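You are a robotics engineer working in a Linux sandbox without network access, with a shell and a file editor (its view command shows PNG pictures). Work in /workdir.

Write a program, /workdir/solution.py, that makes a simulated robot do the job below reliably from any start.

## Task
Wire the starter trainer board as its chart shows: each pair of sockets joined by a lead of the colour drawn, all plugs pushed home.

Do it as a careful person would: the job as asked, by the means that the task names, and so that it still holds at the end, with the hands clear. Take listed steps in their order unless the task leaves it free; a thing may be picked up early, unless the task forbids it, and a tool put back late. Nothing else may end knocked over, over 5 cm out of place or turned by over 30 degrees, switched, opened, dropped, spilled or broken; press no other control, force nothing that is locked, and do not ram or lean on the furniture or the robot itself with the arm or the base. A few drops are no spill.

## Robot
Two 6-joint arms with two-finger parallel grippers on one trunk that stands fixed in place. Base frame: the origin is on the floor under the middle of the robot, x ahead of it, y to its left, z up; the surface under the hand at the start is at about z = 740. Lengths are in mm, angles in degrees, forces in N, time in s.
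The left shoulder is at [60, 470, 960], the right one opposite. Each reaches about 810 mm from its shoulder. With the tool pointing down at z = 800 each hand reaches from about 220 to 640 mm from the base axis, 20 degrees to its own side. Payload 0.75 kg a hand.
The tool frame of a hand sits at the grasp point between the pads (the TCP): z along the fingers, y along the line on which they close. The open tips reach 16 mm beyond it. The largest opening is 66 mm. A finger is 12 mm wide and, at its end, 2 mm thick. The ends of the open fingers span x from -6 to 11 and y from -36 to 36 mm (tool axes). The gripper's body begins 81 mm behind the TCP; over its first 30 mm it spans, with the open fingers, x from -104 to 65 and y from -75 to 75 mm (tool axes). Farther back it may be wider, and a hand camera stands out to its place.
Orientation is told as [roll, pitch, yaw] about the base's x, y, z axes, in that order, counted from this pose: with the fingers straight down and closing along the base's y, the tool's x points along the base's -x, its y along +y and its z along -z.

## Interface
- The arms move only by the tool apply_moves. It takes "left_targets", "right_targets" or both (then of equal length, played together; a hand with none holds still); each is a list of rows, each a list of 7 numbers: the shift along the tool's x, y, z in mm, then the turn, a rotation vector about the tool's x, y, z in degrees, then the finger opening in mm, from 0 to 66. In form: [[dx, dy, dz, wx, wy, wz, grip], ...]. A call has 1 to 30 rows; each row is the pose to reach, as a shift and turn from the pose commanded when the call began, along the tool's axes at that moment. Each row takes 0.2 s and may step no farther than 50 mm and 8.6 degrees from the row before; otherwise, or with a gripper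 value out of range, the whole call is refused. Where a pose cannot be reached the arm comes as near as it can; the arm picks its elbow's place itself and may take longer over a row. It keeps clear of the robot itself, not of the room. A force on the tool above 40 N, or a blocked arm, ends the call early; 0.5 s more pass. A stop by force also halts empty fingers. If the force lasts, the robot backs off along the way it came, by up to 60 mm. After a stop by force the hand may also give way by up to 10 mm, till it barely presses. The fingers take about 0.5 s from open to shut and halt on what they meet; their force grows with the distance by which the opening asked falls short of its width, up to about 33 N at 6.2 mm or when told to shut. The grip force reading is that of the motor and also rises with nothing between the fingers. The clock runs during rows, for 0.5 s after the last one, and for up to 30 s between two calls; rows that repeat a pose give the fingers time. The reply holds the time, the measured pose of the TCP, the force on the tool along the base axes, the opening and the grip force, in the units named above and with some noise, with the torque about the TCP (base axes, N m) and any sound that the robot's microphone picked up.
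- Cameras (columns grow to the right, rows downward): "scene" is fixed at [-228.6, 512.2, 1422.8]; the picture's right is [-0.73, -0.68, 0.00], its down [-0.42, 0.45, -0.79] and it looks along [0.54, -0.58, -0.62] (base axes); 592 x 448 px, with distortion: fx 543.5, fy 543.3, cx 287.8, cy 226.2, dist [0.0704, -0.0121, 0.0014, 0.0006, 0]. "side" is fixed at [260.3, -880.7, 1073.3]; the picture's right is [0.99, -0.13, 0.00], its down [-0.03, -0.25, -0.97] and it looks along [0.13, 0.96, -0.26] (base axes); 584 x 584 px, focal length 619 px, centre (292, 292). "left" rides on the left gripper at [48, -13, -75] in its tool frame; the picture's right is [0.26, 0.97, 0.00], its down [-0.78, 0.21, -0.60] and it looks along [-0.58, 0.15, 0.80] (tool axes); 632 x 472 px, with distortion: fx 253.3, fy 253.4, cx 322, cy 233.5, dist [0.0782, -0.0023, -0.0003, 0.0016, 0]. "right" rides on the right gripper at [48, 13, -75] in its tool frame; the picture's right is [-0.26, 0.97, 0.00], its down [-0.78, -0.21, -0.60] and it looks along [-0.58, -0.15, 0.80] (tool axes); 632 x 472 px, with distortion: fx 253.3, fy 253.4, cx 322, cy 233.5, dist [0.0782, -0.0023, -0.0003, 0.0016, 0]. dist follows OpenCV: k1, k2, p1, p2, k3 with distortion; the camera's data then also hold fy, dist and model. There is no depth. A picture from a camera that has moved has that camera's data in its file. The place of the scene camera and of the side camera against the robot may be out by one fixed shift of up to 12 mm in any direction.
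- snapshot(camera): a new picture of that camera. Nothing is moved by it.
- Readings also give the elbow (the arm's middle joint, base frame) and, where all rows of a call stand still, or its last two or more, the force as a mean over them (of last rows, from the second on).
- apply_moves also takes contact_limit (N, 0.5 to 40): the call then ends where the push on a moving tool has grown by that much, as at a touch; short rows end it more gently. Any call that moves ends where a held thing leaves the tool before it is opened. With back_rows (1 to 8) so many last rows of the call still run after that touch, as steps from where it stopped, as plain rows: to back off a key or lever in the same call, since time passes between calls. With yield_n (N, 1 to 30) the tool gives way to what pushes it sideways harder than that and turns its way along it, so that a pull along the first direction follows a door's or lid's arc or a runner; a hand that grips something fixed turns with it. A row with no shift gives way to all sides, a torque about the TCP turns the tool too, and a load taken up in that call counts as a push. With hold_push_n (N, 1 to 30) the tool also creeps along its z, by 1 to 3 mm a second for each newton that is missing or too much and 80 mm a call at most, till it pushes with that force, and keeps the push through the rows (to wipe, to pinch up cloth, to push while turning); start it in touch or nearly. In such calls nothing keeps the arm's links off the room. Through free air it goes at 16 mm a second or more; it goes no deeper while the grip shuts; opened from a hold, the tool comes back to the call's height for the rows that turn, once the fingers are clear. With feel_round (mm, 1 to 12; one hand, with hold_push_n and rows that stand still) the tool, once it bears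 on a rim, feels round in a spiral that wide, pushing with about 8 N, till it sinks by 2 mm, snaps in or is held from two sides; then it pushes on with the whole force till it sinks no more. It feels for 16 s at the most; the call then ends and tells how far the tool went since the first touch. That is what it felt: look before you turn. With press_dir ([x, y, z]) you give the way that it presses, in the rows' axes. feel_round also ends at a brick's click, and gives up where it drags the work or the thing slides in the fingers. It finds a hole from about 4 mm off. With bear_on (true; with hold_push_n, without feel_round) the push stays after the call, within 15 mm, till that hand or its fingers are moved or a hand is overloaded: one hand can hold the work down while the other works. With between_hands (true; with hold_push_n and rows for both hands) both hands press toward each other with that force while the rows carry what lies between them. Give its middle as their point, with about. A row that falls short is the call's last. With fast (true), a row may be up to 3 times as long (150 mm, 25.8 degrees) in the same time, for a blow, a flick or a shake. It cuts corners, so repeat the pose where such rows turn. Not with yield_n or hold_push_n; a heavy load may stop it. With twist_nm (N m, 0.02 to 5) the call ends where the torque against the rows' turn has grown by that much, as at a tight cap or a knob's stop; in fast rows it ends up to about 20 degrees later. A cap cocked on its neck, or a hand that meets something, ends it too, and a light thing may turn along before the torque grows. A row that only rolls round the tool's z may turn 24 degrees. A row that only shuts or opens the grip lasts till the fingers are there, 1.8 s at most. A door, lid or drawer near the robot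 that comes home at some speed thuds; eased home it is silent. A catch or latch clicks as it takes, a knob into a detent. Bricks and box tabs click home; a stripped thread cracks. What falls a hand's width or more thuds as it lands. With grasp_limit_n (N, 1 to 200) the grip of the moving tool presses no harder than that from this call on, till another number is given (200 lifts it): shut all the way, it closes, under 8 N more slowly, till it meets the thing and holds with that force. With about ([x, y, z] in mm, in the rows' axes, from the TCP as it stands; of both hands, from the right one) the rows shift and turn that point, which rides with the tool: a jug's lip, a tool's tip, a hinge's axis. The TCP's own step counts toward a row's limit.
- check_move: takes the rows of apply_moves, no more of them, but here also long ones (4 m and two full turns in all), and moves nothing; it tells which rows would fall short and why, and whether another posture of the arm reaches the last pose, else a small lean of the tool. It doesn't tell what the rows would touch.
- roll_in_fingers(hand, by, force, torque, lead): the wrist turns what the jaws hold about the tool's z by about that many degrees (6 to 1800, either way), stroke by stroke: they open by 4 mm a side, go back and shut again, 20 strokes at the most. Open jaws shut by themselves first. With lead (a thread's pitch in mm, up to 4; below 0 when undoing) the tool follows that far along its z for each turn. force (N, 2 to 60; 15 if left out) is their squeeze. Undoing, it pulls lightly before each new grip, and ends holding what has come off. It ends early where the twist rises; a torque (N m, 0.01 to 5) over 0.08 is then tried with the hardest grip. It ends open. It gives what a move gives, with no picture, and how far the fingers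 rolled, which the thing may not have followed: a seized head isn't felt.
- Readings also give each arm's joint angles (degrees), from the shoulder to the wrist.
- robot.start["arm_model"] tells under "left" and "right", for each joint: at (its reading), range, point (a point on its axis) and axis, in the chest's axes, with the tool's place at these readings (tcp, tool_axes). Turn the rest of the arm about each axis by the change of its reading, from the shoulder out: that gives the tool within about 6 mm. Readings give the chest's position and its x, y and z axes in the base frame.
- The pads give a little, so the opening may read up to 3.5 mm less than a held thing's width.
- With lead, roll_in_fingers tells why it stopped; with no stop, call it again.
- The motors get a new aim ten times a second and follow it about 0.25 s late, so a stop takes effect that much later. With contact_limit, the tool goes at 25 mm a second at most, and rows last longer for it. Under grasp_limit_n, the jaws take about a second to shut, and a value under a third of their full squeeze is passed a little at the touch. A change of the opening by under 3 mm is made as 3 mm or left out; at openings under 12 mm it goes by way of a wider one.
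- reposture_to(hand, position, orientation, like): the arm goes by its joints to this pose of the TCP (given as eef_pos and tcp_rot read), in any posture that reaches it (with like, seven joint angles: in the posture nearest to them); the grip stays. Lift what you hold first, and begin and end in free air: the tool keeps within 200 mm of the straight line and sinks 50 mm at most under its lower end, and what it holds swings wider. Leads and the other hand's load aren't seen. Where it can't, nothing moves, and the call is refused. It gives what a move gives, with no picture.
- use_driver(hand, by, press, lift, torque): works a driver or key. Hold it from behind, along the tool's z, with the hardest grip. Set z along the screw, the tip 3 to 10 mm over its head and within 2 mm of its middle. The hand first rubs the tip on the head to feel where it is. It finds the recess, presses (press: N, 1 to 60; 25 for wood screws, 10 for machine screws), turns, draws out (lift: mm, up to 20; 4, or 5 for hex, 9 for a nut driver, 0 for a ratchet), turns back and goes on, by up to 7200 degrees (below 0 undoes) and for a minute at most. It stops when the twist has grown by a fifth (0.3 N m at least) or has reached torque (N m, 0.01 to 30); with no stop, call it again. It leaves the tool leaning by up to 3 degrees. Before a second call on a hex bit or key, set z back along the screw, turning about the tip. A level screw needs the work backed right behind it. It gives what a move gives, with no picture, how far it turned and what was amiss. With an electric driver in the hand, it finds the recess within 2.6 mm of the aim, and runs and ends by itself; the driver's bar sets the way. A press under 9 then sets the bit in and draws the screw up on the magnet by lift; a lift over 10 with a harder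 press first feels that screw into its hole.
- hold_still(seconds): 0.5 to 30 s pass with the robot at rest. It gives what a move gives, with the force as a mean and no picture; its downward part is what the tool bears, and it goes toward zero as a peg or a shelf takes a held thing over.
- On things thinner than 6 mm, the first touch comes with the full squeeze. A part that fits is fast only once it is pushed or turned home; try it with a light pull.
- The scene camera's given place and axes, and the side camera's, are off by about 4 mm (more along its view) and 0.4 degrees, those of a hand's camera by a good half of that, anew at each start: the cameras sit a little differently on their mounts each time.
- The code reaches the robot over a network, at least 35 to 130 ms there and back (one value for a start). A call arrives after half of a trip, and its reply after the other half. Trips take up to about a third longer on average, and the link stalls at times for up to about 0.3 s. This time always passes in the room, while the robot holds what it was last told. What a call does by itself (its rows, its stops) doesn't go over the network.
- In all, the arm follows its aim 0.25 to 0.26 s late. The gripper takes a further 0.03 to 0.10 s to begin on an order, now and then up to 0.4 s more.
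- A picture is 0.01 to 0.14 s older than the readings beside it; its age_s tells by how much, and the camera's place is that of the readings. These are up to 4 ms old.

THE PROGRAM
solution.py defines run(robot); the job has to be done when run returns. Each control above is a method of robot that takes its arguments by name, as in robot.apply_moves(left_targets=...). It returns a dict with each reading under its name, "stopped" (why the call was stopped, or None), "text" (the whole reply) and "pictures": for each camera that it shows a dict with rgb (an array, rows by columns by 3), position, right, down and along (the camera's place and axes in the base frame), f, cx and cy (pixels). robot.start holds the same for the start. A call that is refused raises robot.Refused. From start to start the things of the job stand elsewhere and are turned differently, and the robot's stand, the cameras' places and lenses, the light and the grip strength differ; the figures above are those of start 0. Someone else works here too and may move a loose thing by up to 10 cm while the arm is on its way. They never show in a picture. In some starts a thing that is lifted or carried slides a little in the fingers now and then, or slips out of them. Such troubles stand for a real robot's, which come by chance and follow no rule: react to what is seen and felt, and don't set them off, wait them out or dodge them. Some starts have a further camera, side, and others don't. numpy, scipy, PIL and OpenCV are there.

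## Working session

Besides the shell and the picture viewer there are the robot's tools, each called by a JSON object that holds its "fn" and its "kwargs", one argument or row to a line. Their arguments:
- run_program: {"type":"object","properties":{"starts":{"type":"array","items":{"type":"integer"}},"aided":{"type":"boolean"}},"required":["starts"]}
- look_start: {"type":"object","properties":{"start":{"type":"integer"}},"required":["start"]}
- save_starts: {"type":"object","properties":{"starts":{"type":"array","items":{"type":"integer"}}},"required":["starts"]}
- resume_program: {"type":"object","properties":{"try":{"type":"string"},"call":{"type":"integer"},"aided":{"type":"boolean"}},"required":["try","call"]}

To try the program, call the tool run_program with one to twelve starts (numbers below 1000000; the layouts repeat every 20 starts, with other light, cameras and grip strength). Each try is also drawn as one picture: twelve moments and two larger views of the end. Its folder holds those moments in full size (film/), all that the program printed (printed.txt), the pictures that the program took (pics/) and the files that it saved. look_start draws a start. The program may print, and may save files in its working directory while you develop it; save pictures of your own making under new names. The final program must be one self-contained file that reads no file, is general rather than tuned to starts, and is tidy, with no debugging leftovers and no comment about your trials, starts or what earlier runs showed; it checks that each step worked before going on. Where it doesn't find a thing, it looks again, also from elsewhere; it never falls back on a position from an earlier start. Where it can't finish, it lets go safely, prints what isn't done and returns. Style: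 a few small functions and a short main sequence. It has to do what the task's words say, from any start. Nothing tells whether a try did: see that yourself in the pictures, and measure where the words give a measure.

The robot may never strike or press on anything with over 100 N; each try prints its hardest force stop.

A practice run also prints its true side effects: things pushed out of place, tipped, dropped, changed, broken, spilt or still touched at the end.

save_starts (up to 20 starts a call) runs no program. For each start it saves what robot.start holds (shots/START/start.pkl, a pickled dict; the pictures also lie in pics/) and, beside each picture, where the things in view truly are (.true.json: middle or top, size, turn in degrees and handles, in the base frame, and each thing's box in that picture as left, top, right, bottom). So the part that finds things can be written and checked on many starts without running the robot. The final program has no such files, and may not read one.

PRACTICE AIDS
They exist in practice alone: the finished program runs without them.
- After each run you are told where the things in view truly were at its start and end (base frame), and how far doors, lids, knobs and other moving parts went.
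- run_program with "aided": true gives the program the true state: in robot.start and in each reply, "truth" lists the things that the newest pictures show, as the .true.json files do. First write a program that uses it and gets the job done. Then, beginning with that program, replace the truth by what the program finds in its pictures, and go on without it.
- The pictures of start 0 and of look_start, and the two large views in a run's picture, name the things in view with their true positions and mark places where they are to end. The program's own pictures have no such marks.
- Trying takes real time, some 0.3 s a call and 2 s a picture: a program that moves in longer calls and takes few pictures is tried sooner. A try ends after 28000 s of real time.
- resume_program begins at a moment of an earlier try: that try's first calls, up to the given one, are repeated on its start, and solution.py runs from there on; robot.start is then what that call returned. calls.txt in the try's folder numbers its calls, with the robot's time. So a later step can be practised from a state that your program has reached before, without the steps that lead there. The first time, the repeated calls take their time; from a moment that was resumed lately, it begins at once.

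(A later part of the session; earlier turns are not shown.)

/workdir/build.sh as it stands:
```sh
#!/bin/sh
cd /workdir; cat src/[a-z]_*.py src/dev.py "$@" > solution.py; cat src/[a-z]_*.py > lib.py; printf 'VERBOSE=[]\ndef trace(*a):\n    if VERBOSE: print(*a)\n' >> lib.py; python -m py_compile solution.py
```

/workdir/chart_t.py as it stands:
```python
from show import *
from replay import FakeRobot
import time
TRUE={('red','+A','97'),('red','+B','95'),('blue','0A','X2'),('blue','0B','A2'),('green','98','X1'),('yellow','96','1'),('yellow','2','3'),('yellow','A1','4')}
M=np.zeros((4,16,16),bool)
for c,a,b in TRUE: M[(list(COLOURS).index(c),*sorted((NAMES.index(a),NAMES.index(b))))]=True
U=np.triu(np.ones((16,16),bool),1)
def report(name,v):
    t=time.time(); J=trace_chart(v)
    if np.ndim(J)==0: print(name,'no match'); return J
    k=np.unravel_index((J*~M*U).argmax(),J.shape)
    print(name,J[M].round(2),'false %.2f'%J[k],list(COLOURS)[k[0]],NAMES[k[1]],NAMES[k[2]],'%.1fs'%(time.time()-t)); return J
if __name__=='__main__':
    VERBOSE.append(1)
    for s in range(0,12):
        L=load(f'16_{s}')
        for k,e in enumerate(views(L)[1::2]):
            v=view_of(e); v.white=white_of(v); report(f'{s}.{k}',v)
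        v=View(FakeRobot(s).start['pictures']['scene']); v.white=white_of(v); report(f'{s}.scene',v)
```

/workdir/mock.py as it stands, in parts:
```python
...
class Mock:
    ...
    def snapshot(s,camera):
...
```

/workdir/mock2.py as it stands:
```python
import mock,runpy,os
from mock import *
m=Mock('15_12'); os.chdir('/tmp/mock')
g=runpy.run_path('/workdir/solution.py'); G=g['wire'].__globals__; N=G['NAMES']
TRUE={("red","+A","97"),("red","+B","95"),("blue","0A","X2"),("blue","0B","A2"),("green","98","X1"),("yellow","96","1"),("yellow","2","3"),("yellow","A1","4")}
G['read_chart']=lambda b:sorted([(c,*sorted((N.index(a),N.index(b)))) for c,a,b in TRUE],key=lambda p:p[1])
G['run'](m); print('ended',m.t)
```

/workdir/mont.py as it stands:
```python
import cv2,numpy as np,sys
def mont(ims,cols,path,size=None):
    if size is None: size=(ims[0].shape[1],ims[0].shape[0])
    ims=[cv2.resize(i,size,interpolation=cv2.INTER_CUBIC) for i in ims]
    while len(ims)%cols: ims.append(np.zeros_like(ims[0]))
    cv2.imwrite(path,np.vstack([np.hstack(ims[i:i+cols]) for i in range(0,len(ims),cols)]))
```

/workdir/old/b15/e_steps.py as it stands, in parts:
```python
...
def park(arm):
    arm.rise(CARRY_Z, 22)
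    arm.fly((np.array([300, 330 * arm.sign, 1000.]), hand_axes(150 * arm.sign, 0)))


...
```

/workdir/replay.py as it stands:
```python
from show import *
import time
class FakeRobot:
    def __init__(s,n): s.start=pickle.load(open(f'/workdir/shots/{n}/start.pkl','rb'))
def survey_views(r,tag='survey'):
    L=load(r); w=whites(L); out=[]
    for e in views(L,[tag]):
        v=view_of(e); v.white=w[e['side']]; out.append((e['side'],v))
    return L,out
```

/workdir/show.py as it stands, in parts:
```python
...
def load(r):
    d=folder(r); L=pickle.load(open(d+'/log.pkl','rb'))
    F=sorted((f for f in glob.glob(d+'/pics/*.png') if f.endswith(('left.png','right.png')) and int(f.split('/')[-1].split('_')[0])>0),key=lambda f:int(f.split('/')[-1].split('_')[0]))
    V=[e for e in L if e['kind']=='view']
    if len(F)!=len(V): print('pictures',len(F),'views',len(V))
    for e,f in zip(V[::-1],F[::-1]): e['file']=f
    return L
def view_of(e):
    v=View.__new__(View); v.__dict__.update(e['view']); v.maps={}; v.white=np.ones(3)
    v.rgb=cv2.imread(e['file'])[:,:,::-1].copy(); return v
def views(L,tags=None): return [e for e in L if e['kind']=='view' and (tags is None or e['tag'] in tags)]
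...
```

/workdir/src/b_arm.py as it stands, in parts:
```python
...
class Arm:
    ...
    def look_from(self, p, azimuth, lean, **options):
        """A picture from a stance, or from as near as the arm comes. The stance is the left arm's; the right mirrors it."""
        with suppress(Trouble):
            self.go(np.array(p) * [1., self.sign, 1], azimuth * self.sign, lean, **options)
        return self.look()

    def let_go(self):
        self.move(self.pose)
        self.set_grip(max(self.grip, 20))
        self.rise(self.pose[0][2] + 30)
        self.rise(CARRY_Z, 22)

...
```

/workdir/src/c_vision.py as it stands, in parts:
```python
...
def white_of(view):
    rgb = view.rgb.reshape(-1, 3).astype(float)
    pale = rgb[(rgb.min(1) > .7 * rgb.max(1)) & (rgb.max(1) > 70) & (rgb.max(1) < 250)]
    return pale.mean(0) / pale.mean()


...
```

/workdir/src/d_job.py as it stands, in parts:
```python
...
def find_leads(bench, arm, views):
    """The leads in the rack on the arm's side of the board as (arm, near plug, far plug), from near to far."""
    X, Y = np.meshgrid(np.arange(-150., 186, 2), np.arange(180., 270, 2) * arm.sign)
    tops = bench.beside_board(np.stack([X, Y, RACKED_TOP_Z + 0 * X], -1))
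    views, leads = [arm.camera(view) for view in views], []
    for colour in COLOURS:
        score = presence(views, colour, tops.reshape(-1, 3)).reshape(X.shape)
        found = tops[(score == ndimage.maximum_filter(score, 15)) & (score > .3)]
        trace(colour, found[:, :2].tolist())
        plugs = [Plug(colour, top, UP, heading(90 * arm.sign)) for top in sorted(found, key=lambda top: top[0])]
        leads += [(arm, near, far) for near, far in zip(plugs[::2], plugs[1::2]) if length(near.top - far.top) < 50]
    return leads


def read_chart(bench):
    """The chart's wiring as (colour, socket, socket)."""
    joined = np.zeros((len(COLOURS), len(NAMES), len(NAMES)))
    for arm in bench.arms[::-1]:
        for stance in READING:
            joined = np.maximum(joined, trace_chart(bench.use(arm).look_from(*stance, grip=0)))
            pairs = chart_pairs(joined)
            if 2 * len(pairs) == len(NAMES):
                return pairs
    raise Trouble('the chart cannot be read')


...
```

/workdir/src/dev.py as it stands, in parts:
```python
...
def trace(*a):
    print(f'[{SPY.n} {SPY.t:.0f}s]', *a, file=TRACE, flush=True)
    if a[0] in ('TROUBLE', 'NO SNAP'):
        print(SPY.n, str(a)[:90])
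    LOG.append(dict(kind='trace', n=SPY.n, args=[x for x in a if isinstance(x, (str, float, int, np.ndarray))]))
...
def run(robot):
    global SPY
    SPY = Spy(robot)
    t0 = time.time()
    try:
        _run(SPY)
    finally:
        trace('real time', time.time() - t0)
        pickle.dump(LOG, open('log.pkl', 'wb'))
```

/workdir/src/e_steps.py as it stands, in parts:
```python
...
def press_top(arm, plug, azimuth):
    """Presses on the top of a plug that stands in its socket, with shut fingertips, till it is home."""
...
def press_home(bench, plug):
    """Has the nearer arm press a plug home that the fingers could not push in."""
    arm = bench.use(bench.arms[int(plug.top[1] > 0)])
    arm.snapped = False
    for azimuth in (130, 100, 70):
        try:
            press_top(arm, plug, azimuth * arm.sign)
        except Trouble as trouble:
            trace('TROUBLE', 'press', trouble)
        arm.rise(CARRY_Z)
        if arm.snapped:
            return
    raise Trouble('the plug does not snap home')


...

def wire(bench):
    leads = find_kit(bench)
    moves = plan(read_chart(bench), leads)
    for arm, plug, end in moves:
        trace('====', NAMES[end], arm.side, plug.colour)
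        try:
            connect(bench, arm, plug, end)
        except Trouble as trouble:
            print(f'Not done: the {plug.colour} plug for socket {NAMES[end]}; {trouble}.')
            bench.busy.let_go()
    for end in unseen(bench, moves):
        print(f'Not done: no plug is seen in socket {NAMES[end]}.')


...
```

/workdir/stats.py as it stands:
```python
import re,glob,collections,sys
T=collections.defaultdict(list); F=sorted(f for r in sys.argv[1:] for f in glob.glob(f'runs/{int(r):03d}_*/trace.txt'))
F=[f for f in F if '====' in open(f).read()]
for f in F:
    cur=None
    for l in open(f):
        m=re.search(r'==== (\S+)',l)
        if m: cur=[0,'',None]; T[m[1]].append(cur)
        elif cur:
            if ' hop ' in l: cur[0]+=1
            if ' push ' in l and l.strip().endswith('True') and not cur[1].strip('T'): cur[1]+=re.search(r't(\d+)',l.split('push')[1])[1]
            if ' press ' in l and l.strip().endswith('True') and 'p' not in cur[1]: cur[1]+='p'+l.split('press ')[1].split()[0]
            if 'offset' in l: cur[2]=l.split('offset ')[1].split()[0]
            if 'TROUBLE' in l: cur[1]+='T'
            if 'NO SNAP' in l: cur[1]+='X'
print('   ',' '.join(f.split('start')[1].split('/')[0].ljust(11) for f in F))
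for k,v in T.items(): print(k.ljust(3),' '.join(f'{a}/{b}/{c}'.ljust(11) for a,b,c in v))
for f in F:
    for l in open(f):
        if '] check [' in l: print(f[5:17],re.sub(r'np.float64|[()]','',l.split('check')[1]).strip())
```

```bash
cd /workdir && python - <<'EOF'
def sub(path, old, new):
    s = open(path).read()
    assert s.count(old) == 1, (path, old, s.count(old))
    open(path, 'w').write(s.replace(old, new))
sub('src/d_job.py', "np.arange(-150., 186, 2)", "np.arange(-150., 180, 2)")
sub('src/e_steps.py', """        wire(bench)
    except Trouble as trouble:
        print(f'Not done: {trouble}.')
        bench.busy.let_go()
    bench.busy.park()
""", """        wire(bench)
        bench.busy.park()
    except (Trouble, robot.Refused) as trouble:
        print(f'Not done: {trouble}.')
        with suppress(Trouble, robot.Refused):
            bench.busy.let_go()
            bench.busy.park()
""")
sub('src/e_steps.py', """        try:
            press_top(arm, plug, azimuth * arm.sign)
        except Trouble as trouble:
            trace('TROUBLE', 'press', trouble)
""", """        with suppress(Trouble):
            press_top(arm, plug, azimuth * arm.sign)
""")
sub('src/dev.py', """        trace('real time', time.time() - t0)
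""", """        import resource
        trace('real time', time.time() - t0, 'MB', resource.getrusage(resource.RUSAGE_SELF).ru_maxrss // 1024)
        if 'truth' in robot.start:
            things = {}
            for camera in ('scene', 'side'):
                with suppress(robot.Refused):
                    for t in robot.snapshot(camera=camera)['truth']:
                        if 'plug' in t['name']:
                            things[tuple(t['centre'])] = t['tilt']
            trace('END', things)
            print('END', len(things), sorted(c[2] for c in things))
""")
EOF
./build.sh && python mock2.py 2>&1 | tail -5; /usr/bin/time -v python - <<'EOF' 2>&1 | grep -v "^\s" 
import sys; sys.argv=['x']
from chart_t import *
import resource
for s in ('18_200','18_201','18_202','18_203'):
    L=load(s)
    for k,e in enumerate([e for e in views(L) if e['tag']=='read_chart']):
        v=view_of(e); v.white=white_of(v); report(f'{s}.{k}',v)
print(resource.getrusage(resource.RUSAGE_SELF).ru_maxrss//1024,'MB')
EOF
```

```text
Not done: no plug is seen in socket 3.
Not done: no plug is seen in socket 97.
Not done: no plug is seen in socket X1.
Not done: no plug is seen in socket 98.
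ended 559.4999999999931
bash: line 281: /usr/bin/time: No such file or directory
```

```bash
cd /workdir && python - <<'EOF' 2>&1
import sys; sys.argv=['x']
from chart_t import *
import resource
for s in ('18_200','18_201','18_202','18_203','18_205','18_218'):
    L=load(s)
    for k,e in enumerate([e for e in views(L) if e['tag']=='read_chart']):
        v=view_of(e); v.white=white_of(v); report(f'{s}.{k}',v)
print(resource.getrusage(resource.RUSAGE_SELF).ru_maxrss//1024,'MB')
EOF
```

```text
18_200.0 [0.92 0.85 0.95 0.94 1.   0.96 0.85 1.  ] false 0.80 red +A 0A 1.2s
18_201.0 [0.93 0.84 0.95 0.95 1.   0.96 0.86 1.  ] false 0.75 yellow 1 3 1.2s
18_202.0 [0.93 0.84 0.95 0.95 1.   0.94 0.87 1.  ] false 0.79 red +A 0A 1.4s
18_203.0 [0.92 0.84 0.95 0.95 1.   0.95 0.87 1.  ] false 0.79 yellow 1 3 1.2s
18_205.0 [0.93 0.85 0.95 0.83 1.   0.96 0.85 1.  ] false 0.80 red +A 0A 1.1s
18_218.0 [0.92 0.85 0.94 0.95 1.   0.83 0.88 0.96] false 0.81 red +A 0A 1.1s
164 MB
```

{"fn": "run_program", "kwargs": {
  "starts": [302,303,304,307,310,311,314,315,316,317,319,312],
  "aided": true
}}

```text
start 302: the program ran to its end; ended at 916 s after 598 calls; force stops 1, the hardest at 43 N; side effects: none; picture: runs/019_start302/film.png
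truly, at the start (base frame, mm): red patch lead middle [237.0, 323.0, 750.0]; red banana plug middle [219.0, 220.0, 769.0], turned 180.0 degrees; red banana plug middle [255.0, 220.0, 769.0], turned 180.0 degrees; red patch lead middle [309.0, 323.0, 750.0]; red banana plug middle [291.0, 220.0, 769.0], turned 180.0 degrees; red banana plug middle [327.0, 220.0, 769.0], turned 180.0 degrees; blue patch lead middle [381.0, 323.0, 750.0]; blue banana plug middle [363.0, 220.0, 769.0], turned 180.0 degrees; blue banana plug middle [399.0, 220.0, 769.0], turned 180.0 degrees; green patch lead middle [453.0, 323.0, 750.0]; green banana plug middle [435.0, 220.0, 769.0], turned 180.0 degrees; green banana plug middle [471.0, 220.0, 769.0], turned 180.0 degrees; yellow patch lead middle [237.0, -323.0, 750.0]; yellow banana plug middle [219.0, -220.0, 769.0], turned 0.0 degrees; yellow banana plug middle [255.0, -220.0, 769.0], turned 0.0 degrees; yellow patch lead middle [309.0, -323.0, 750.0]
truly, at the end (base frame, mm): red patch lead middle [281.0, 103.0, 766.0]; red banana plug middle [374.0, 18.0, 785.0], turned -90.0 degrees; red banana plug middle [374.0, 148.0, 785.0], turned -124.0 degrees; red patch lead middle [288.0, 28.0, 775.0]; red banana plug middle [374.0, -38.0, 785.0], turned -76.0 degrees; red banana plug middle [374.0, 120.0, 785.0], turned -32.0 degrees; blue patch lead middle [354.0, 189.0, 777.0]; blue banana plug middle [270.0, 125.0, 785.0], turned 159.0 degrees; blue banana plug middle [374.0, 92.0, 785.0], turned -149.0 degrees; green patch lead middle [365.0, 131.0, 775.0]; green banana plug middle [270.0, 95.0, 785.0], turned 126.0 degrees; green banana plug middle [374.0, -10.0, 785.0], turned 154.0 degrees; yellow patch lead middle [271.0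, -128.0, 766.0]; yellow banana plug middle [270.0, -15.0, 785.0], turned -17.0 degrees; yellow banana plug middle [374.0, -66.0, 785.0], turned -48.0 degrees; yellow patch lead middle [299.0, -207.0, 771.0]
549 ('NO SNAP',)
END 10 [785.0, 785.0, 785.0, 785.0, 785.0, 785.0, 785.0, 785.0, 785.0, 785.0]

start 303: the simulator could not run this start; take another

start 304: the program ran to its end; ended at 776 s after 515 calls; force stops 0; side effects: none; picture: runs/019_start304/film.png
truly, at the start (base frame, mm): red patch lead middle [237.0, 323.0, 750.0]; red banana plug middle [219.0, 220.0, 769.0], turned 180.0 degrees; red banana plug middle [255.0, 220.0, 769.0], turned 180.0 degrees; red patch lead middle [309.0, 323.0, 750.0]; red banana plug middle [291.0, 220.0, 769.0], turned 180.0 degrees; red banana plug middle [327.0, 220.0, 769.0], turned 180.0 degrees; blue patch lead middle [381.0, 323.0, 750.0]; blue banana plug middle [363.0, 220.0, 769.0], turned 180.0 degrees; blue banana plug middle [399.0, 220.0, 769.0], turned 180.0 degrees; green patch lead middle [453.0, 323.0, 750.0]; green banana plug middle [435.0, 220.0, 769.0], turned 180.0 degrees; green banana plug middle [471.0, 220.0, 769.0], turned 180.0 degrees; yellow patch lead middle [237.0, -323.0, 750.0]; yellow banana plug middle [219.0, -220.0, 769.0], turned 0.0 degrees; yellow banana plug middle [255.0, -220.0, 769.0], turned 0.0 degrees; yellow patch lead middle [309.0, -323.0, 750.0]
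truly, at the end (base frame, mm): red patch lead middle [290.0, 116.0, 766.0]; red banana plug middle [374.0, 18.0, 785.0], turned -103.0 degrees; red banana plug middle [374.0, 148.0, 785.0], turned -151.0 degrees; red patch lead middle [288.0, 27.0, 775.0]; red banana plug middle [374.0, -38.0, 785.0], turned -74.0 degrees; red banana plug middle [374.0, 120.0, 785.0], turned -30.0 degrees; blue patch lead middle [359.0, 179.0, 787.0]; blue banana plug middle [270.0, 125.0, 785.0], turned 155.0 degrees; blue banana plug middle [374.0, 92.0, 785.0], turned -150.0 degrees; green patch lead middle [369.0, 130.0, 785.0]; green banana plug middle [270.0, 95.0, 785.0], turned 123.0 degrees; green banana plug middle [374.0, -10.0, 785.0], turned 154.0 degrees; yellow patch lead middle [268.0, -125.0, 766.0]; yellow banana plug middle [270.0, -15.0, 785.0], turned -28.0 degrees; yellow banana plug middle [374.0, -66.0, 785.0], turned -49.0 degrees; yellow patch lead middle [297.0, -207.0, 771.0]
END 10 [785.0, 785.0, 785.0, 785.0, 785.0, 785.0, 785.0, 785.0, 785.0, 785.0]

start 307: the simulator could not run this start; take another

start 310: the program ran to its end; ended at 827 s after 533 calls; force stops 1, the hardest at 40 N; side effects: none; picture: runs/019_start310/film.png
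truly, at the start (base frame, mm): red patch lead middle [237.0, 323.0, 750.0]; red banana plug middle [219.0, 220.0, 769.0], turned 180.0 degrees; red banana plug middle [255.0, 220.0, 769.0], turned 180.0 degrees; red patch lead middle [309.0, 323.0, 750.0]; red banana plug middle [291.0, 220.0, 769.0], turned 180.0 degrees; red banana plug middle [327.0, 220.0, 769.0], turned 180.0 degrees; blue patch lead middle [381.0, 323.0, 750.0]; blue banana plug middle [363.0, 220.0, 769.0], turned 180.0 degrees; blue banana plug middle [399.0, 220.0, 769.0], turned 180.0 degrees; green patch lead middle [453.0, 323.0, 750.0]; green banana plug middle [435.0, 220.0, 769.0], turned 180.0 degrees; green banana plug middle [471.0, 220.0, 769.0], turned 180.0 degrees; yellow patch lead middle [237.0, -323.0, 750.0]; yellow banana plug middle [219.0, -220.0, 769.0], turned 0.0 degrees; yellow banana plug middle [255.0, -220.0, 769.0], turned 0.0 degrees; yellow patch lead middle [309.0, -323.0, 750.0]
truly, at the end (base frame, mm): red patch lead middle [280.0, 99.0, 772.0]; red banana plug middle [374.0, 18.0, 785.0], turned -82.0 degrees; red banana plug middle [374.0, 148.0, 785.0], turned -127.0 degrees; red patch lead middle [292.0, 26.0, 780.0]; red banana plug middle [374.0, -38.0, 785.0], turned -67.0 degrees; red banana plug middle [374.0, 119.0, 785.0], turned -21.0 degrees; blue patch lead middle [357.0, 184.0, 784.0]; blue banana plug middle [270.0, 125.0, 785.0], turned 163.0 degrees; blue banana plug middle [374.0, 92.0, 785.0], turned -150.0 degrees; green patch lead middle [371.0, 130.0, 781.0]; green banana plug middle [270.0, 95.0, 785.0], turned 126.0 degrees; green banana plug middle [374.0, -10.0, 785.0], turned 151.0 degrees; yellow patch lead middle [260.0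, -118.0, 766.0]; yellow banana plug middle [270.0, -15.0, 785.0], turned -47.0 degrees; yellow banana plug middle [374.0, -66.0, 785.0], turned -47.0 degrees; yellow patch lead middle [297.0, -208.0, 770.0]
487 ('NO SNAP',)
END 10 [785.0, 785.0, 785.0, 785.0, 785.0, 785.0, 785.0, 785.0, 785.0, 785.0]

start 311: the program ran to its end; ended at 853 s after 565 calls; force stops 0; side effects: none; picture: runs/019_start311/film.png
truly, at the start (base frame, mm): red patch lead middle [237.0, 323.0, 750.0]; red banana plug middle [219.0, 220.0, 769.0], turned 180.0 degrees; red banana plug middle [255.0, 220.0, 769.0], turned 180.0 degrees; red patch lead middle [309.0, 323.0, 750.0]; red banana plug middle [291.0, 220.0, 769.0], turned 180.0 degrees; red banana plug middle [327.0, 220.0, 769.0], turned 180.0 degrees; blue patch lead middle [381.0, 323.0, 750.0]; blue banana plug middle [363.0, 220.0, 769.0], turned 180.0 degrees; blue banana plug middle [399.0, 220.0, 769.0], turned 180.0 degrees; green patch lead middle [453.0, 323.0, 750.0]; green banana plug middle [435.0, 220.0, 769.0], turned 180.0 degrees; green banana plug middle [471.0, 220.0, 769.0], turned 180.0 degrees; yellow patch lead middle [237.0, -323.0, 750.0]; yellow banana plug middle [219.0, -220.0, 769.0], turned 0.0 degrees; yellow banana plug middle [255.0, -220.0, 769.0], turned 0.0 degrees; yellow patch lead middle [309.0, -323.0, 750.0]
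truly, at the end (base frame, mm): red patch lead middle [282.0, 111.0, 766.0]; red banana plug middle [374.0, 18.0, 785.0], turned -103.0 degrees; red banana plug middle [374.0, 148.0, 785.0], turned -129.0 degrees; red patch lead middle [288.0, 29.0, 778.0]; red banana plug middle [374.0, -38.0, 785.0], turned -75.0 degrees; red banana plug middle [374.0, 120.0, 785.0], turned -31.0 degrees; blue patch lead middle [358.0, 184.0, 785.0]; blue banana plug middle [270.0, 125.0, 785.0], turned 157.0 degrees; blue banana plug middle [374.0, 92.0, 785.0], turned -149.0 degrees; green patch lead middle [369.0, 131.0, 781.0]; green banana plug middle [270.0, 95.0, 785.0], turned 125.0 degrees; green banana plug middle [374.0, -10.0, 785.0], turned 158.0 degrees; yellow patch lead middle [264.0, -123.0, 765.0]; yellow banana plug middle [270.0, -15.0, 785.0], turned -36.0 degrees; yellow banana plug middle [374.0, -66.0, 785.0], turned -48.0 degrees; yellow patch lead middle [302.0, -208.0, 770.0]
END 10 [785.0, 785.0, 785.0, 785.0, 785.0, 785.0, 785.0, 785.0, 785.0, 785.0]

start 314: the program ran to its end; ended at 804 s after 532 calls; force stops 1, the hardest at 40 N; side effects: none; picture: runs/019_start314/film.png
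truly, at the start (base frame, mm): red patch lead middle [237.0, 323.0, 750.0]; red banana plug middle [219.0, 220.0, 769.0], turned 180.0 degrees; red banana plug middle [255.0, 220.0, 769.0], turned 180.0 degrees; red patch lead middle [309.0, 323.0, 750.0]; red banana plug middle [291.0, 220.0, 769.0], turned 180.0 degrees; red banana plug middle [327.0, 220.0, 769.0], turned 180.0 degrees; blue patch lead middle [381.0, 323.0, 750.0]; blue banana plug middle [363.0, 220.0, 769.0], turned 180.0 degrees; blue banana plug middle [399.0, 220.0, 769.0], turned 180.0 degrees; green patch lead middle [453.0, 323.0, 750.0]; green banana plug middle [435.0, 220.0, 769.0], turned 180.0 degrees; green banana plug middle [471.0, 220.0, 769.0], turned 180.0 degrees; yellow patch lead middle [237.0, -323.0, 750.0]; yellow banana plug middle [219.0, -220.0, 769.0], turned 0.0 degrees; yellow banana plug middle [255.0, -220.0, 769.0], turned 0.0 degrees; yellow patch lead middle [309.0, -323.0, 750.0]
truly, at the end (base frame, mm): red patch lead middle [281.0, 108.0, 766.0]; red banana plug middle [374.0, 18.0, 785.0], turned -103.0 degrees; red banana plug middle [374.0, 148.0, 785.0], turned -124.0 degrees; red patch lead middle [288.0, 29.0, 778.0]; red banana plug middle [374.0, -38.0, 785.0], turned -76.0 degrees; red banana plug middle [374.0, 120.0, 785.0], turned -30.0 degrees; blue patch lead middle [356.0, 186.0, 782.0]; blue banana plug middle [270.0, 125.0, 785.0], turned 162.0 degrees; blue banana plug middle [374.0, 92.0, 785.0], turned -149.0 degrees; green patch lead middle [368.0, 130.0, 779.0]; green banana plug middle [270.0, 95.0, 785.0], turned 121.0 degrees; green banana plug middle [374.0, -10.0, 785.0], turned 153.0 degrees; yellow patch lead middle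 [266.0, -124.0, 766.0]; yellow banana plug middle [270.0, -15.0, 785.0], turned -32.0 degrees; yellow banana plug middle [374.0, -66.0, 785.0], turned -47.0 degrees; yellow patch lead middle [297.0, -206.0, 771.0]
201 ('TROUBLE', 'connect', Trouble('stopped in row 9 (right hand): the force on the tool passe
211 ('TROUBLE', 'connect', Trouble('the plug is not seen'))
217 ('TROUBLE', 'connect', Trouble('the plug is not seen'))
223 ('TROUBLE', 'connect', Trouble('the plug is not seen'))
Not done: the blue plug for socket A2; the plug cannot be brought to its socket.
Not done: no plug is seen in socket A2.
END 10 [785.0, 785.0, 785.0, 785.0, 785.0, 785.0, 785.0, 785.0, 785.0, 785.0]

start 315: the program ran to its end; ended at 832 s after 564 calls; force stops 0; side effects: none; picture: runs/019_start315/film.png
truly, at the start (base frame, mm): red patch lead middle [237.0, 323.0, 750.0]; red banana plug middle [219.0, 220.0, 769.0], turned 180.0 degrees; red banana plug middle [255.0, 220.0, 769.0], turned 180.0 degrees; red patch lead middle [309.0, 323.0, 750.0]; red banana plug middle [291.0, 220.0, 769.0], turned 180.0 degrees; red banana plug middle [327.0, 220.0, 769.0], turned 180.0 degrees; blue patch lead middle [381.0, 323.0, 750.0]; blue banana plug middle [363.0, 220.0, 769.0], turned 180.0 degrees; blue banana plug middle [399.0, 220.0, 769.0], turned 180.0 degrees; green patch lead middle [453.0, 323.0, 750.0]; green banana plug middle [435.0, 220.0, 769.0], turned 180.0 degrees; green banana plug middle [471.0, 220.0, 769.0], turned 180.0 degrees; yellow patch lead middle [237.0, -323.0, 750.0]; yellow banana plug middle [219.0, -220.0, 769.0], turned 0.0 degrees; yellow banana plug middle [255.0, -220.0, 769.0], turned 0.0 degrees; yellow patch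 lead middle [309.0, -323.0, 750.0]
truly, at the end (base frame, mm): red patch lead middle [280.0, 102.0, 766.0]; red banana plug middle [374.0, 18.0, 785.0], turned -87.0 degrees; red banana plug middle [374.0, 148.0, 785.0], turned -123.0 degrees; red patch lead middle [288.0, 28.0, 776.0]; red banana plug middle [374.0, -38.0, 785.0], turned -72.0 degrees; red banana plug middle [374.0, 120.0, 785.0], turned -31.0 degrees; blue patch lead middle [357.0, 185.0, 781.0]; blue banana plug middle [270.0, 125.0, 785.0], turned 160.0 degrees; blue banana plug middle [374.0, 92.0, 785.0], turned -151.0 degrees; green patch lead middle [368.0, 130.0, 778.0]; green banana plug middle [270.0, 95.0, 785.0], turned 123.0 degrees; green banana plug middle [374.0, -10.0, 785.0], turned 149.0 degrees; yellow patch lead middle [267.0, -124.0, 765.0]; yellow banana plug middle [270.0, -15.0, 785.0], turned -31.0 degrees; yellow banana plug middle [374.0, -66.0, 785.0], turned -47.0 degrees; yellow patch lead middle [299.0, -208.0, 770.0]
END 10 [785.0, 785.0, 785.0, 785.0, 785.0, 785.0, 785.0, 785.0, 785.0, 785.0]

start 316: the program ran to its end; ended at 801 s after 551 calls; force stops 1, the hardest at 40 N; side effects: none; picture: runs/019_start316/film.png
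truly, at the start (base frame, mm): red patch lead middle [237.0, 323.0, 750.0]; red banana plug middle [219.0, 220.0, 769.0], turned 180.0 degrees; red banana plug middle [255.0, 220.0, 769.0], turned 180.0 degrees; red patch lead middle [309.0, 323.0, 750.0]; red banana plug middle [291.0, 220.0, 769.0], turned 180.0 degrees; red banana plug middle [327.0, 220.0, 769.0], turned 180.0 degrees; blue patch lead middle [381.0, 323.0, 750.0]; blue banana plug middle [363.0, 220.0, 769.0], turned 180.0 degrees; blue banana plug middle [399.0, 220.0, 769.0], turned 180.0 degrees; green patch lead middle [453.0, 323.0, 750.0]; green banana plug middle [435.0, 220.0, 769.0], turned 180.0 degrees; green banana plug middle [471.0, 220.0, 769.0], turned 180.0 degrees; yellow patch lead middle [237.0, -323.0, 750.0]; yellow banana plug middle [219.0, -220.0, 769.0], turned 0.0 degrees; yellow banana plug middle [255.0, -220.0, 769.0], turned 0.0 degrees; yellow patch lead middle [309.0, -323.0, 750.0]
truly, at the end (base frame, mm): red patch lead middle [282.0, 110.0, 766.0]; red banana plug middle [374.0, 18.0, 785.0], turned -105.0 degrees; red banana plug middle [374.0, 148.0, 785.0], turned -126.0 degrees; red patch lead middle [288.0, 28.0, 777.0]; red banana plug middle [374.0, -38.0, 785.0], turned -72.0 degrees; red banana plug middle [374.0, 120.0, 785.0], turned -31.0 degrees; blue patch lead middle [358.0, 186.0, 784.0]; blue banana plug middle [270.0, 125.0, 785.0], turned 159.0 degrees; blue banana plug middle [374.0, 92.0, 785.0], turned -151.0 degrees; green patch lead middle [368.0, 130.0, 780.0]; green banana plug middle [270.0, 95.0, 785.0], turned 123.0 degrees; green banana plug middle [374.0, -10.0, 785.0], turned 154.0 degrees; yellow patch lead middle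 [267.0, -124.0, 766.0]; yellow banana plug middle [270.0, -15.0, 785.0], turned -31.0 degrees; yellow banana plug middle [374.0, -66.0, 785.0], turned -46.0 degrees; yellow patch lead middle [297.0, -207.0, 771.0]
193 ('TROUBLE', 'connect', Trouble('stopped in row 9 (right hand): the force on the tool passe
203 ('TROUBLE', 'connect', Trouble('the plug is not seen'))
216 ('TROUBLE', 'connect', Trouble('the plug is not seen'))
222 ('TROUBLE', 'connect', Trouble('the plug is not seen'))
Not done: the blue plug for socket A2; the plug cannot be brought to its socket.
Not done: no plug is seen in socket A2.
END 10 [785.0, 785.0, 785.0, 785.0, 785.0, 785.0, 785.0, 785.0, 785.0, 785.0]

start 317: the program ran to its end; ended at 816 s after 491 calls; force stops 0; side effects: none; picture: runs/019_start317/film.png
truly, at the start (base frame, mm): red patch lead middle [237.0, 323.0, 750.0]; red banana plug middle [219.0, 220.0, 769.0], turned 180.0 degrees; red banana plug middle [255.0, 220.0, 769.0], turned 180.0 degrees; red patch lead middle [309.0, 323.0, 750.0]; red banana plug middle [291.0, 220.0, 769.0], turned 180.0 degrees; red banana plug middle [327.0, 220.0, 769.0], turned 180.0 degrees; blue patch lead middle [381.0, 323.0, 750.0]; blue banana plug middle [363.0, 220.0, 769.0], turned 180.0 degrees; blue banana plug middle [399.0, 220.0, 769.0], turned 180.0 degrees; green patch lead middle [453.0, 323.0, 750.0]; green banana plug middle [435.0, 220.0, 769.0], turned 180.0 degrees; green banana plug middle [471.0, 220.0, 769.0], turned 180.0 degrees; yellow patch lead middle [237.0, -323.0, 750.0]; yellow banana plug middle [219.0, -220.0, 769.0], turned 0.0 degrees; yellow banana plug middle [255.0, -220.0, 769.0], turned 0.0 degrees; yellow patch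 lead middle [309.0, -323.0, 750.0]
truly, at the end (base frame, mm): red patch lead middle [282.0, 111.0, 766.0]; red banana plug middle [374.0, 18.0, 785.0], turned -110.0 degrees; red banana plug middle [374.0, 148.0, 785.0], turned -127.0 degrees; red patch lead middle [286.0, 29.0, 777.0]; red banana plug middle [374.0, -38.0, 785.0], turned -78.0 degrees; red banana plug middle [374.0, 120.0, 785.0], turned -34.0 degrees; blue patch lead middle [358.0, 185.0, 783.0]; blue banana plug middle [270.0, 125.0, 785.0], turned 160.0 degrees; blue banana plug middle [374.0, 92.0, 785.0], turned -151.0 degrees; green patch lead middle [372.0, 129.0, 779.0]; green banana plug middle [270.0, 95.0, 785.0], turned 124.0 degrees; green banana plug middle [374.0, -10.0, 785.0], turned 151.0 degrees; yellow patch lead middle [265.0, -123.0, 765.0]; yellow banana plug middle [270.0, -15.0, 785.0], turned -36.0 degrees; yellow banana plug middle [374.0, -66.0, 785.0], turned -46.0 degrees; yellow patch lead middle [300.0, -208.0, 770.0]
END 10 [785.0, 785.0, 785.0, 785.0, 785.0, 785.0, 785.0, 785.0, 785.0, 785.0]

start 319: the simulator could not run this start; take another

start 312: the program ran to its end; ended at 784 s after 532 calls; force stops 0; side effects: none; picture: runs/019_start312/film.png
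truly, at the start (base frame, mm): red patch lead middle [237.0, 323.0, 750.0]; red banana plug middle [219.0, 220.0, 769.0], turned -180.0 degrees; red banana plug middle [255.0, 220.0, 769.0], turned 180.0 degrees; red patch lead middle [309.0, 323.0, 750.0]; red banana plug middle [291.0, 220.0, 769.0], turned -180.0 degrees; red banana plug middle [327.0, 220.0, 769.0], turned 180.0 degrees; blue patch lead middle [381.0, 323.0, 750.0]; blue banana plug middle [363.0, 220.0, 769.0], turned -180.0 degrees; blue banana plug middle [399.0, 220.0, 769.0], turned 180.0 degrees; green patch lead middle [453.0, 323.0, 750.0]; green banana plug middle [435.0, 220.0, 769.0], turned -180.0 degrees; green banana plug middle [471.0, 220.0, 769.0], turned 180.0 degrees; yellow patch lead middle [237.0, -323.0, 750.0]; yellow banana plug middle [219.0, -220.0, 769.0], turned 0.0 degrees; yellow banana plug middle [255.0, -220.0, 769.0], turned 0.0 degrees; yellow patch lead middle [309.0, -323.0, 750.0]
truly, at the end (base frame, mm): red patch lead middle [286.0, 110.0, 766.0]; red banana plug middle [374.0, 18.0, 785.0], turned -88.0 degrees; red banana plug middle [374.0, 148.0, 785.0], turned -138.0 degrees; red patch lead middle [287.0, 28.0, 778.0]; red banana plug middle [374.0, -38.0, 785.0], turned -73.0 degrees; red banana plug middle [374.0, 120.0, 785.0], turned -32.0 degrees; blue patch lead middle [359.0, 179.0, 785.0]; blue banana plug middle [270.0, 125.0, 785.0], turned 159.0 degrees; blue banana plug middle [374.0, 92.0, 785.0], turned -151.0 degrees; green patch lead middle [369.0, 130.0, 784.0]; green banana plug middle [270.0, 95.0, 785.0], turned 123.0 degrees; green banana plug middle [374.0, -10.0, 786.0], turned 152.0 degrees; yellow patch lead middle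 [267.0, -124.0, 766.0]; yellow banana plug middle [270.0, -15.0, 785.0], turned -31.0 degrees; yellow banana plug middle [374.0, -66.0, 785.0], turned -48.0 degrees; yellow patch lead middle [297.0, -207.0, 770.0]
END 10 [785.0, 785.0, 785.0, 785.0, 785.0, 785.0, 785.0, 785.0, 785.0, 786.0]
```

```bash
cd /workdir; for s in 314 316; do echo == $s; grep -A28 "==== A2" runs/019_start$s/trace.txt | cut -c1-260; done; echo; grep -A22 "==== 98" runs/019_start312/trace.txt | cut -c1-170; grep -h "!!" runs/019_start302/trace.txt runs/019_start310/trace.txt | cut -c1-300; grep -h "real time" runs/019_*/trace.txt
```

```text
== 314
[189 287s] ==== A2 right blue
[191 290s] locate [ 435.45 -223.68  792.04] [-0.04 -0.01  1.  ] foot [ 3.17 -3.12  0.06] boot -15 score 0.86
[192 290s] offset 90
[194 293s] locate [ 434.78 -224.37  791.66] [ 0.03 -0.08  1.  ] foot [-2.66  1.49 -0.28] boot -18 score 0.57
[198 298s] settle 3 [ 0.34  0.72 -0.41]
[199 299s] closed 10.4 [-2.78  2.13 -1.54]
[200 301s] !! apply_moves ['stopped in row 9 (right hand): the force on the tool passed its limit at 40 N (the readings are from after the stop); the commanded pose is now the measured one']
[201 302s] TROUBLE connect stopped in row 9 (right hand): the force on the tool passed its limit at 40 N (the readings are from after the stop); the commanded pose is now the measured one
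[207 309s] locate [ 431.26 -214.    791.97] [-0.03  0.01  1.  ] foot [-1.2   5.98 -0.01] boot 66 score 0.25
[208 309s] offset -45
[209 309s] offset -60
[211 314s] locate [ 428.32 -209.56  791.53] [-0.1   0.06  0.99] foot [-1.02  2.85 -0.26] boot 12 score 0.19
[211 314s] TROUBLE connect the plug is not seen
[217 323s] locate [ 433.4  -220.32  792.  ] [0. 0. 1.] foot [ 0. -0.  0.] boot 141 score 0.00
[217 323s] TROUBLE connect the plug is not seen
[223 330s] locate [ 433.4  -220.32  792.  ] [0. 0. 1.] foot [ 0. -0.  0.] boot 144 score 0.00
[223 330s] TROUBLE connect the plug is not seen
[233 343s] ==== 3 right yellow
[235 346s] locate [ 360.25 -220.63  792.07] [-0.02  0.02  1.  ] foot [ 1.56 -0.67  0.09] boot -93 score 0.64
[236 346s] offset 45
[238 349s] locate [ 359.19 -220.9   791.99] [-0.01 -0.01  1.  ] foot [-1.57  0.87 -0.09] boot -90 score 0.53
[240 352s] settle 1 [-0.06 -0.04 -3.05]
[241 353s] closed 10.4 [ 0.11  0.19 -3.14]
[244 359s] held 10.4 [-0.64 -0.13 -3.07] tip [10.98 -0.43 41.44] [ 0.12 -0.43 -0.02] score 0.35
[253 369s] settle 7 [-0.72 -0.22 -5.41]
[255 371s] hop 0 ring [-0.3   0.22  0.  ] pushed [ 0.04 -0.04 -7.31]
[256 372s] push t12 [ -0.3   -0.72 -11.22] [0.6, -0.3, 10.5] 33.0 False
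[257 374s] push t16 [ -0.71  -0.67 -15.91] [6.2, 13.1, 9.8] 32.8 True
[258 377s] push t18 [ -0.6   -0.46 -18.  ] [3.2, 11.0, 16.3] 32.7 True
== 316
[180 269s] ==== A2 right blue
[182 273s] locate [ 433.1  -225.68  792.03] [-0.01 -0.02  1.  ] foot [ 2.5  -3.21  0.03] boot -15 score 0.84
[183 273s] offset 90
[185 275s] locate [ 432.86 -225.96  791.57] [ 0.05 -0.1   0.99] foot [-2.08  2.24 -0.27] boot -18 score 0.55
[190 281s] settle 4 [-0.36  0.85 -1.92]
[191 282s] closed 10.6 [-2.39  1.72 -2.31]
[192 284s] !! apply_moves ['stopped in row 9 (right hand): the force on the tool passed its limit at 40 N (the readings are from after the stop); the commanded pose is now the measured one']
[193 285s] TROUBLE connect stopped in row 9 (right hand): the force on the tool passed its limit at 40 N (the readings are from after the stop); the commanded pose is now the measured one
[199 292s] locate [ 430.87 -221.05  792.  ] [-0.03  0.01  1.  ] foot [0.77 0.49 0.01] boot 153 score 0.29
[200 292s] offset -45
[201 292s] offset 45
[203 298s] locate [ 431.68 -221.39  792.01] [ 0. -0.  1.] foot [ 0. -0.  0.] boot 153 score 0.00
[203 298s] TROUBLE connect the plug is not seen
[209 307s] locate [ 425.65 -217.38  791.72] [-0.11  0.05  0.99] foot [-1.86  2.86 -0.05] boot 168 score 0.40
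[210 307s] offset 45
[211 307s] offset 60
[212 307s] check right hand would fall short: row 6, 7, 8 (row 6: joint 6 at its end (1 is at the shoulder); short by 3.0 mm and 24.0 degrees; another posture of the arm reaches
[213 307s] check right hand would fall short: row 6, 7, 8 (row 6: joint 6 at its end (1 is at the shoulder); short by 3.0 mm and 10.0 degrees; another posture of the arm reaches
[214 307s] offset 90
[216 314s] locate [ 419.27 -221.99  791.75] [-0.19 -0.04  0.98] foot [-4.01 -1.85  0.37] boot 137 score 0.13
[216 314s] TROUBLE connect the plug is not seen
[222 323s] locate [ 430.9  -221.88  792.  ] [ 0. -0.  1.] foot [ 0. -0.  0.] boot 0 score 0.00
[222 323s] TROUBLE connect the plug is not seen
[232 335s] ==== 3 right yellow
[234 338s] locate [ 357.64 -221.34  792.03] [-0.03  0.02  1.  ] foot [ 1.68 -0.28  0.05] boot -93 score 0.63
[235 338s] offset 45
[237 341s] locate [ 356.78 -221.72  791.94] [-0.   -0.01  1.  ] foot [-1.64  0.55 -0.12] boot -90 score 0.53
[239 344s] settle 1 [ 0.44 -0.38 -4.49]
[240 345s] closed 10.4 [-0.08 -0.5  -4.89]

[476 690s] ==== 98 left green
[478 693s] locate [470.34 228.21 791.92] [-0.05  0.03  1.  ] foot [ 0.87  0.35 -0.03] boot 168 score 0.88
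[479 693s] offset 45
[481 699s] locate [470.97 227.92 791.49] [-0.02  0.03  1.  ] foot [-0.18 -0.16 -0.46] boot 168 score 0.68
[483 701s] settle 1 [ 0.36 -0.53 -2.51]
[484 702s] closed 10.5 [ 0.37 -0.54 -2.71]
[487 710s] held 10.5 [-1.16  0.6  -3.01] tip [13.39 -0.26 40.62] [ 1.39 -0.26 -0.94] score 0.56
[492 716s] settle 4 [-0.46  0.29 -0.68]
[494 718s] hop 0 ring [-0.25 -0.11  0.  ] pushed [-0.64  1.18 -6.11]
[495 719s] push t12 [-0.48  1.19 -8.98] [-4.2, 4.1, 13.4] 32.4 False
[496 722s] push t16 [ -0.5    0.78 -11.49] [12.6, -17.6, 9.0] 32.8 False
[497 724s] push t18 [ -0.37   0.92 -13.4 ] [14.1, -19.6, 9.4] 33.4 False
[498 727s] push t20 [ -0.33   1.13 -14.97] [12.5, -18.0, 11.6] 32.9 False
[499 729s] push t23 [ -0.31   1.04 -16.25] [13.8, -19.2, 14.1] 33.2 False
[500 732s] push t26 [ -0.34   1.44 -18.96] [14.4, -20.0, 16.0] 33.1 True
[500 732s] SNAP
[528 776s] check [np.float64(0.69), np.float64(0.64), np.float64(0.69), np.float64(0.62), np.float64(0.55), np.float64(0.7), np.float64(0.7), np.float64(0.76), np.float64
[530 783s] real time 1993.654613494873 MB 375
[530 783s] END {(374.0, 18.0, 785.0): 0, (374.0, 148.0, 785.0): 0, (374.0, -38.0, 785.0): 0, (374.0, 120.0, 785.0): 2, (270.0, 125.0, 785.0): 0, (374.0, 92.0, 785.0): 2, 
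[566 861s] !! apply_moves ['stopped in row 2 (right hand): the force on the tool passed its limit at 43 N (the readings are from after the stop); the commanded pose is now the measured one']
[503 780s] !! apply_moves ['stopped in row 2 (left hand): the force on the tool passed its limit at 40 N (the readings are from after the stop); the commanded pose is now the measured one']
[596 915s] real time 2177.693135499954 MB 370
[513 775s] real time 2014.2080099582672 MB 374
[531 826s] real time 2092.4456276893616 MB 361
[563 853s] real time 2134.446757555008 MB 378
[530 783s] real time 1993.654613494873 MB 375
[530 804s] real time 1978.4381065368652 MB 375
[562 831s] real time 2072.700626850128 MB 378
[549 800s] real time 1986.5438268184662 MB 361
[489 815s] real time 2105.1763122081757 MB 378
```

```bash
cd /workdir && cat show.py; python stats.py 19 | head -20; ls runs/019_start314 runs/019_start314/film
```

```text
import pickle,sys,glob,json,numpy as np,cv2
from mont import mont
import lib
from lib import *
np.set_printoptions(precision=2, suppress=True, linewidth=200)
def folder(r): return sorted(glob.glob(f'/workdir/runs/{r:03d}_*' if isinstance(r,int) else f'/workdir/runs/{r.split("_")[0].zfill(3)}_start{r.split("_")[1]}'))[0]
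def load(r):
    d=folder(r); L=pickle.load(open(d+'/log.pkl','rb'))
    F=sorted((f for f in glob.glob(d+'/pics/*.png') if f.endswith(('left.png','right.png')) and int(f.split('/')[-1].split('_')[0])>0),key=lambda f:int(f.split('/')[-1].split('_')[0]))
    V=[e for e in L if e['kind']=='view']
    if len(F)!=len(V): print('pictures',len(F),'views',len(V))
    for e,f in zip(V[::-1],F[::-1]): e['file']=f
    return L
def view_of(e):
    v=View.__new__(View); v.__dict__.update(e['view']); v.maps={}; v.white=np.ones(3)
    v.rgb=cv2.imread(e['file'])[:,:,::-1].copy(); return v
def views(L,tags=None): return [e for e in L if e['kind']=='view' and (tags is None or e['tag'] in tags)]
def sheet(V,path='v/a.png',cols=3,crop=None,k=1):
    ims=[]
    for e in V:
        i=view_of(e).rgb[:,:,::-1]
        if crop: i=i[crop[1]:crop[3],crop[0]:crop[2]]
        i=cv2.resize(i,None,fx=k,fy=k,interpolation=cv2.INTER_CUBIC if k>1 else cv2.INTER_AREA); cv2.putText(i,f"{e['n']} {e['tag']}",(5,15),0,.5,(0,255,255),1); ims.append(i)
    mont(ims,cols,path)
def pics(r,ns,path='v/a.png',cols=3,size=(632,472)):
    ims=[]
    for n in ns:
        for f in (sorted(glob.glob(f"{folder(r)}/pics/{n:03d}_*.png")) if isinstance(n,int) else sorted(glob.glob(f"{folder(r)}/pics/*_{n}.png"))):
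            i=cv2.resize(cv2.imread(f),size,interpolation=cv2.INTER_AREA); cv2.putText(i,f.split('/')[-1][:-4],(5,15),0,.5,(0,255,255),1); ims.append(i)
    mont(ims,cols,path)

def at(L,ns): return [e for n in ns for e in L if e['kind']=='view' and e['n']==n]
def hand_crops(W,path='v/a.png',cols=8,k=2.3):
    ims=[]
    for e in W:
        v=view_of(e); i=v.rgb[:,:,::-1]; x,y=v.pixels(e['pose'][0]).astype(int)
        i=cv2.resize(i[y-100:y+40,x-50:x+50],None,fx=k,fy=k,interpolation=cv2.INTER_CUBIC); cv2.putText(i,str(e['n']),(5,15),0,.5,(0,255,255),1); ims.append(i)
    mont(ims,cols,path)
def whites(L):
    return {s: white_of(view_of(next(e for e in L if e['kind']=='view' and e['side']==s))) for s in {e['side'] for e in L if e['kind']=='view'}}
def draw(v,plugs,centre,half=(50,70),k=3,colour=None,text=''):
    x,y=v.pixels(centre).astype(int); x0,y0=x-half[0],y-half[1]
    src=v.rgb[:,:,::-1] if colour is None else cv2.cvtColor((likeness(v,colour)*255).astype(np.uint8),cv2.COLOR_GRAY2BGR)
    im=cv2.warpAffine(np.ascontiguousarray(src),np.array([[k,0,-k*x0],[0,k,-k*y0]],float),(int(2*half[0]*k),int(2*half[1]*k)),flags=cv2.INTER_CUBIC)
    if colour is None: im=np.clip(im*1.4,0,255).astype(np.uint8)
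    for p,c in zip(plugs,[(255,0,255),(0,255,0),(255,255,0)]*9):
        pts=outline(p.top[None],p.axis[None],v.pos)[0][0]
        side=unit(np.cross(p.axis,p.top-v.pos))
        pts=np.vstack([pts,p.tip]+[p.tip+p.axis*h+side*d for h in (3,7,11) for d in (-2,2)]+[p.top-p.axis*BOOT_AT+p.boot*r for r in (10,14,18)])
        for u in (v.pixels(pts)-[x0,y0])*k: cv2.circle(im,tuple(int(a) for a in u),1,c,-1)
    cv2.putText(im,text,(3,13),0,.45,(0,255,255),1)
    return im
    302         303         304         307         310         311         312         314         315         316         317         319        
1   1/20/-60    1/16/-60    1/18/-60    1/16/-60    1/18/-60    1/16/-45    1/16/-45    1/18/-45    1/18/-45    1/18/-45    1/18/-45    1/18/-60   
96  1/20/-45    1/16/-45    1/18/-45    1/23/-45    1/18/-45    1/16/-45    1/18/-45    1/16/-45    1/20/-45    1/16/-45    1/23/-45    1/18/-45   
4   1/18/45     1/18/45     2/18/45     5/20/45     2/18/45     1/18/45     1/18/45     1/18/45     5/20/45     2/18/45     2/18/45     2/18/45    
A1  2/16/-45    1/18/-45    1/16/-45    1/18/-45    1/16/-45    1/16/-45    1/18/-45    1/20/-45    1/20/-45    1/18/-45    1/18/-45    1/20/-45   
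0B  2/18/60     1/20/60     1/20/60     1/16/60     1/18/90     5/26/90     1/18/90     1/16/60     1/16/60     1/16/60     1/12/60     1/20/60    
A2  1/18/90     1/20/90     1/18/90     5/18/-45    1/16/-45    1/20/90     1/16/90     0/TTTT/-60  1/18/90     0/TTTT/90   1/18/-45    1/20/90    
3   2/16/45     1/16/45     1/18/45     1/18/45     1/18/45     1/18/45     1/18/45     1/16/45     2/18/45     1/16/45     1/16/45     1/16/45    
2   1/16/-45    4/16/-45    5/16/-45    1/12/-45    1/18/-45    1/16/-45    1/16/-45    1/16/-45    2/18/-45    1/16/-45    1/16/-45    1/18/-45   
97  1/18/-45    1/16/-45    1/20/-60    1/23/-45    1/20/-45    1/26/-60    1/16/-45    1/16/-60    1/16/-45    1/23/-60    1/20/-60    1/18/-45   
+A  1/18/-90    1/16/-90    1/16/-90    1/18/-90    1/18/-90    1/18/-90    1/16/-90    1/16/-90    2/16/-90    1/16/-90    1/16/-90    1/18/-90   
95  1/18/-45    2/18/-45    1/18/-45    1/18/-45    1/16/-45    1/16/-45    1/16/-45    1/16/-45    1/16/-45    1/16/-45    1/18/-45    1/16/-45   
+B  1/20/-120   1/18/-120   1/20/-120   1/20/-120   1/20/-120   1/18/-120   1/18/-120   1/18/-120   1/18/-90    2/16/-120   1/23/-120   1/18/-120  
X2  1/26/45     1/Xp12/45   1/20/45     1/18/45     2/20/45     1/18/45     2/18/45     1/23/45     1/18/45     2/16/45     1/23/45     1/18/45    
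0A  1/18/-45    1/18/-45    1/18/-45    0//-45      3/16/-45    1/16/-45    4/16/-45    1/16/-45    1/16/-45    1/16/-45    1/16/-45    1/16/-45   
X1  1/23/60     3//45       1/16/45     1/16/45     1/16/45     1/20/45     1/20/45     1/16/45     1/16/45     1/16/45     1/18/60    
98  2/Xp24/45   1/18/45     1/Xp12/45   1/20/45     1/26/45     1/16/45     1/20/45     1/23/45     1/23/45     1/18/45    
019_start302 [0.76, 0.68, 0.74, 0.72, 0.55, 0.76, 0.73, 0.78, 0.7, 0.65, 0.69, 0.65, 0.72, 0.58, 0.76, 0.62]
019_start304 [0.74, 0.67, 0.66, 0.64, 0.57, 0.67, 0.69, 0.74, 0.63, 0.75, 0.65, 0.7, 0.69, 0.61, 0.73, 0.63]
019_start310 [0.71, 0.69, 0.75, 0.64, 0.56, 0.7, 0.76, 0.78, 0.7, 0.69, 0.72, 0.71, 0.66, 0.56, 0.73, 0.72]
runs/019_start314:
calls.txt
film
film.png
log.pkl
pics
printed.txt
solution.py
trace.txt

runs/019_start314/film:
00_0s.png
01_36s.png
02_63s.png
03_104s.png
04_152s.png
05_213s.png
06_267s.png
07_368s.png
08_509s.png
09_664s.png
10_741s.png
11_804s.png
```

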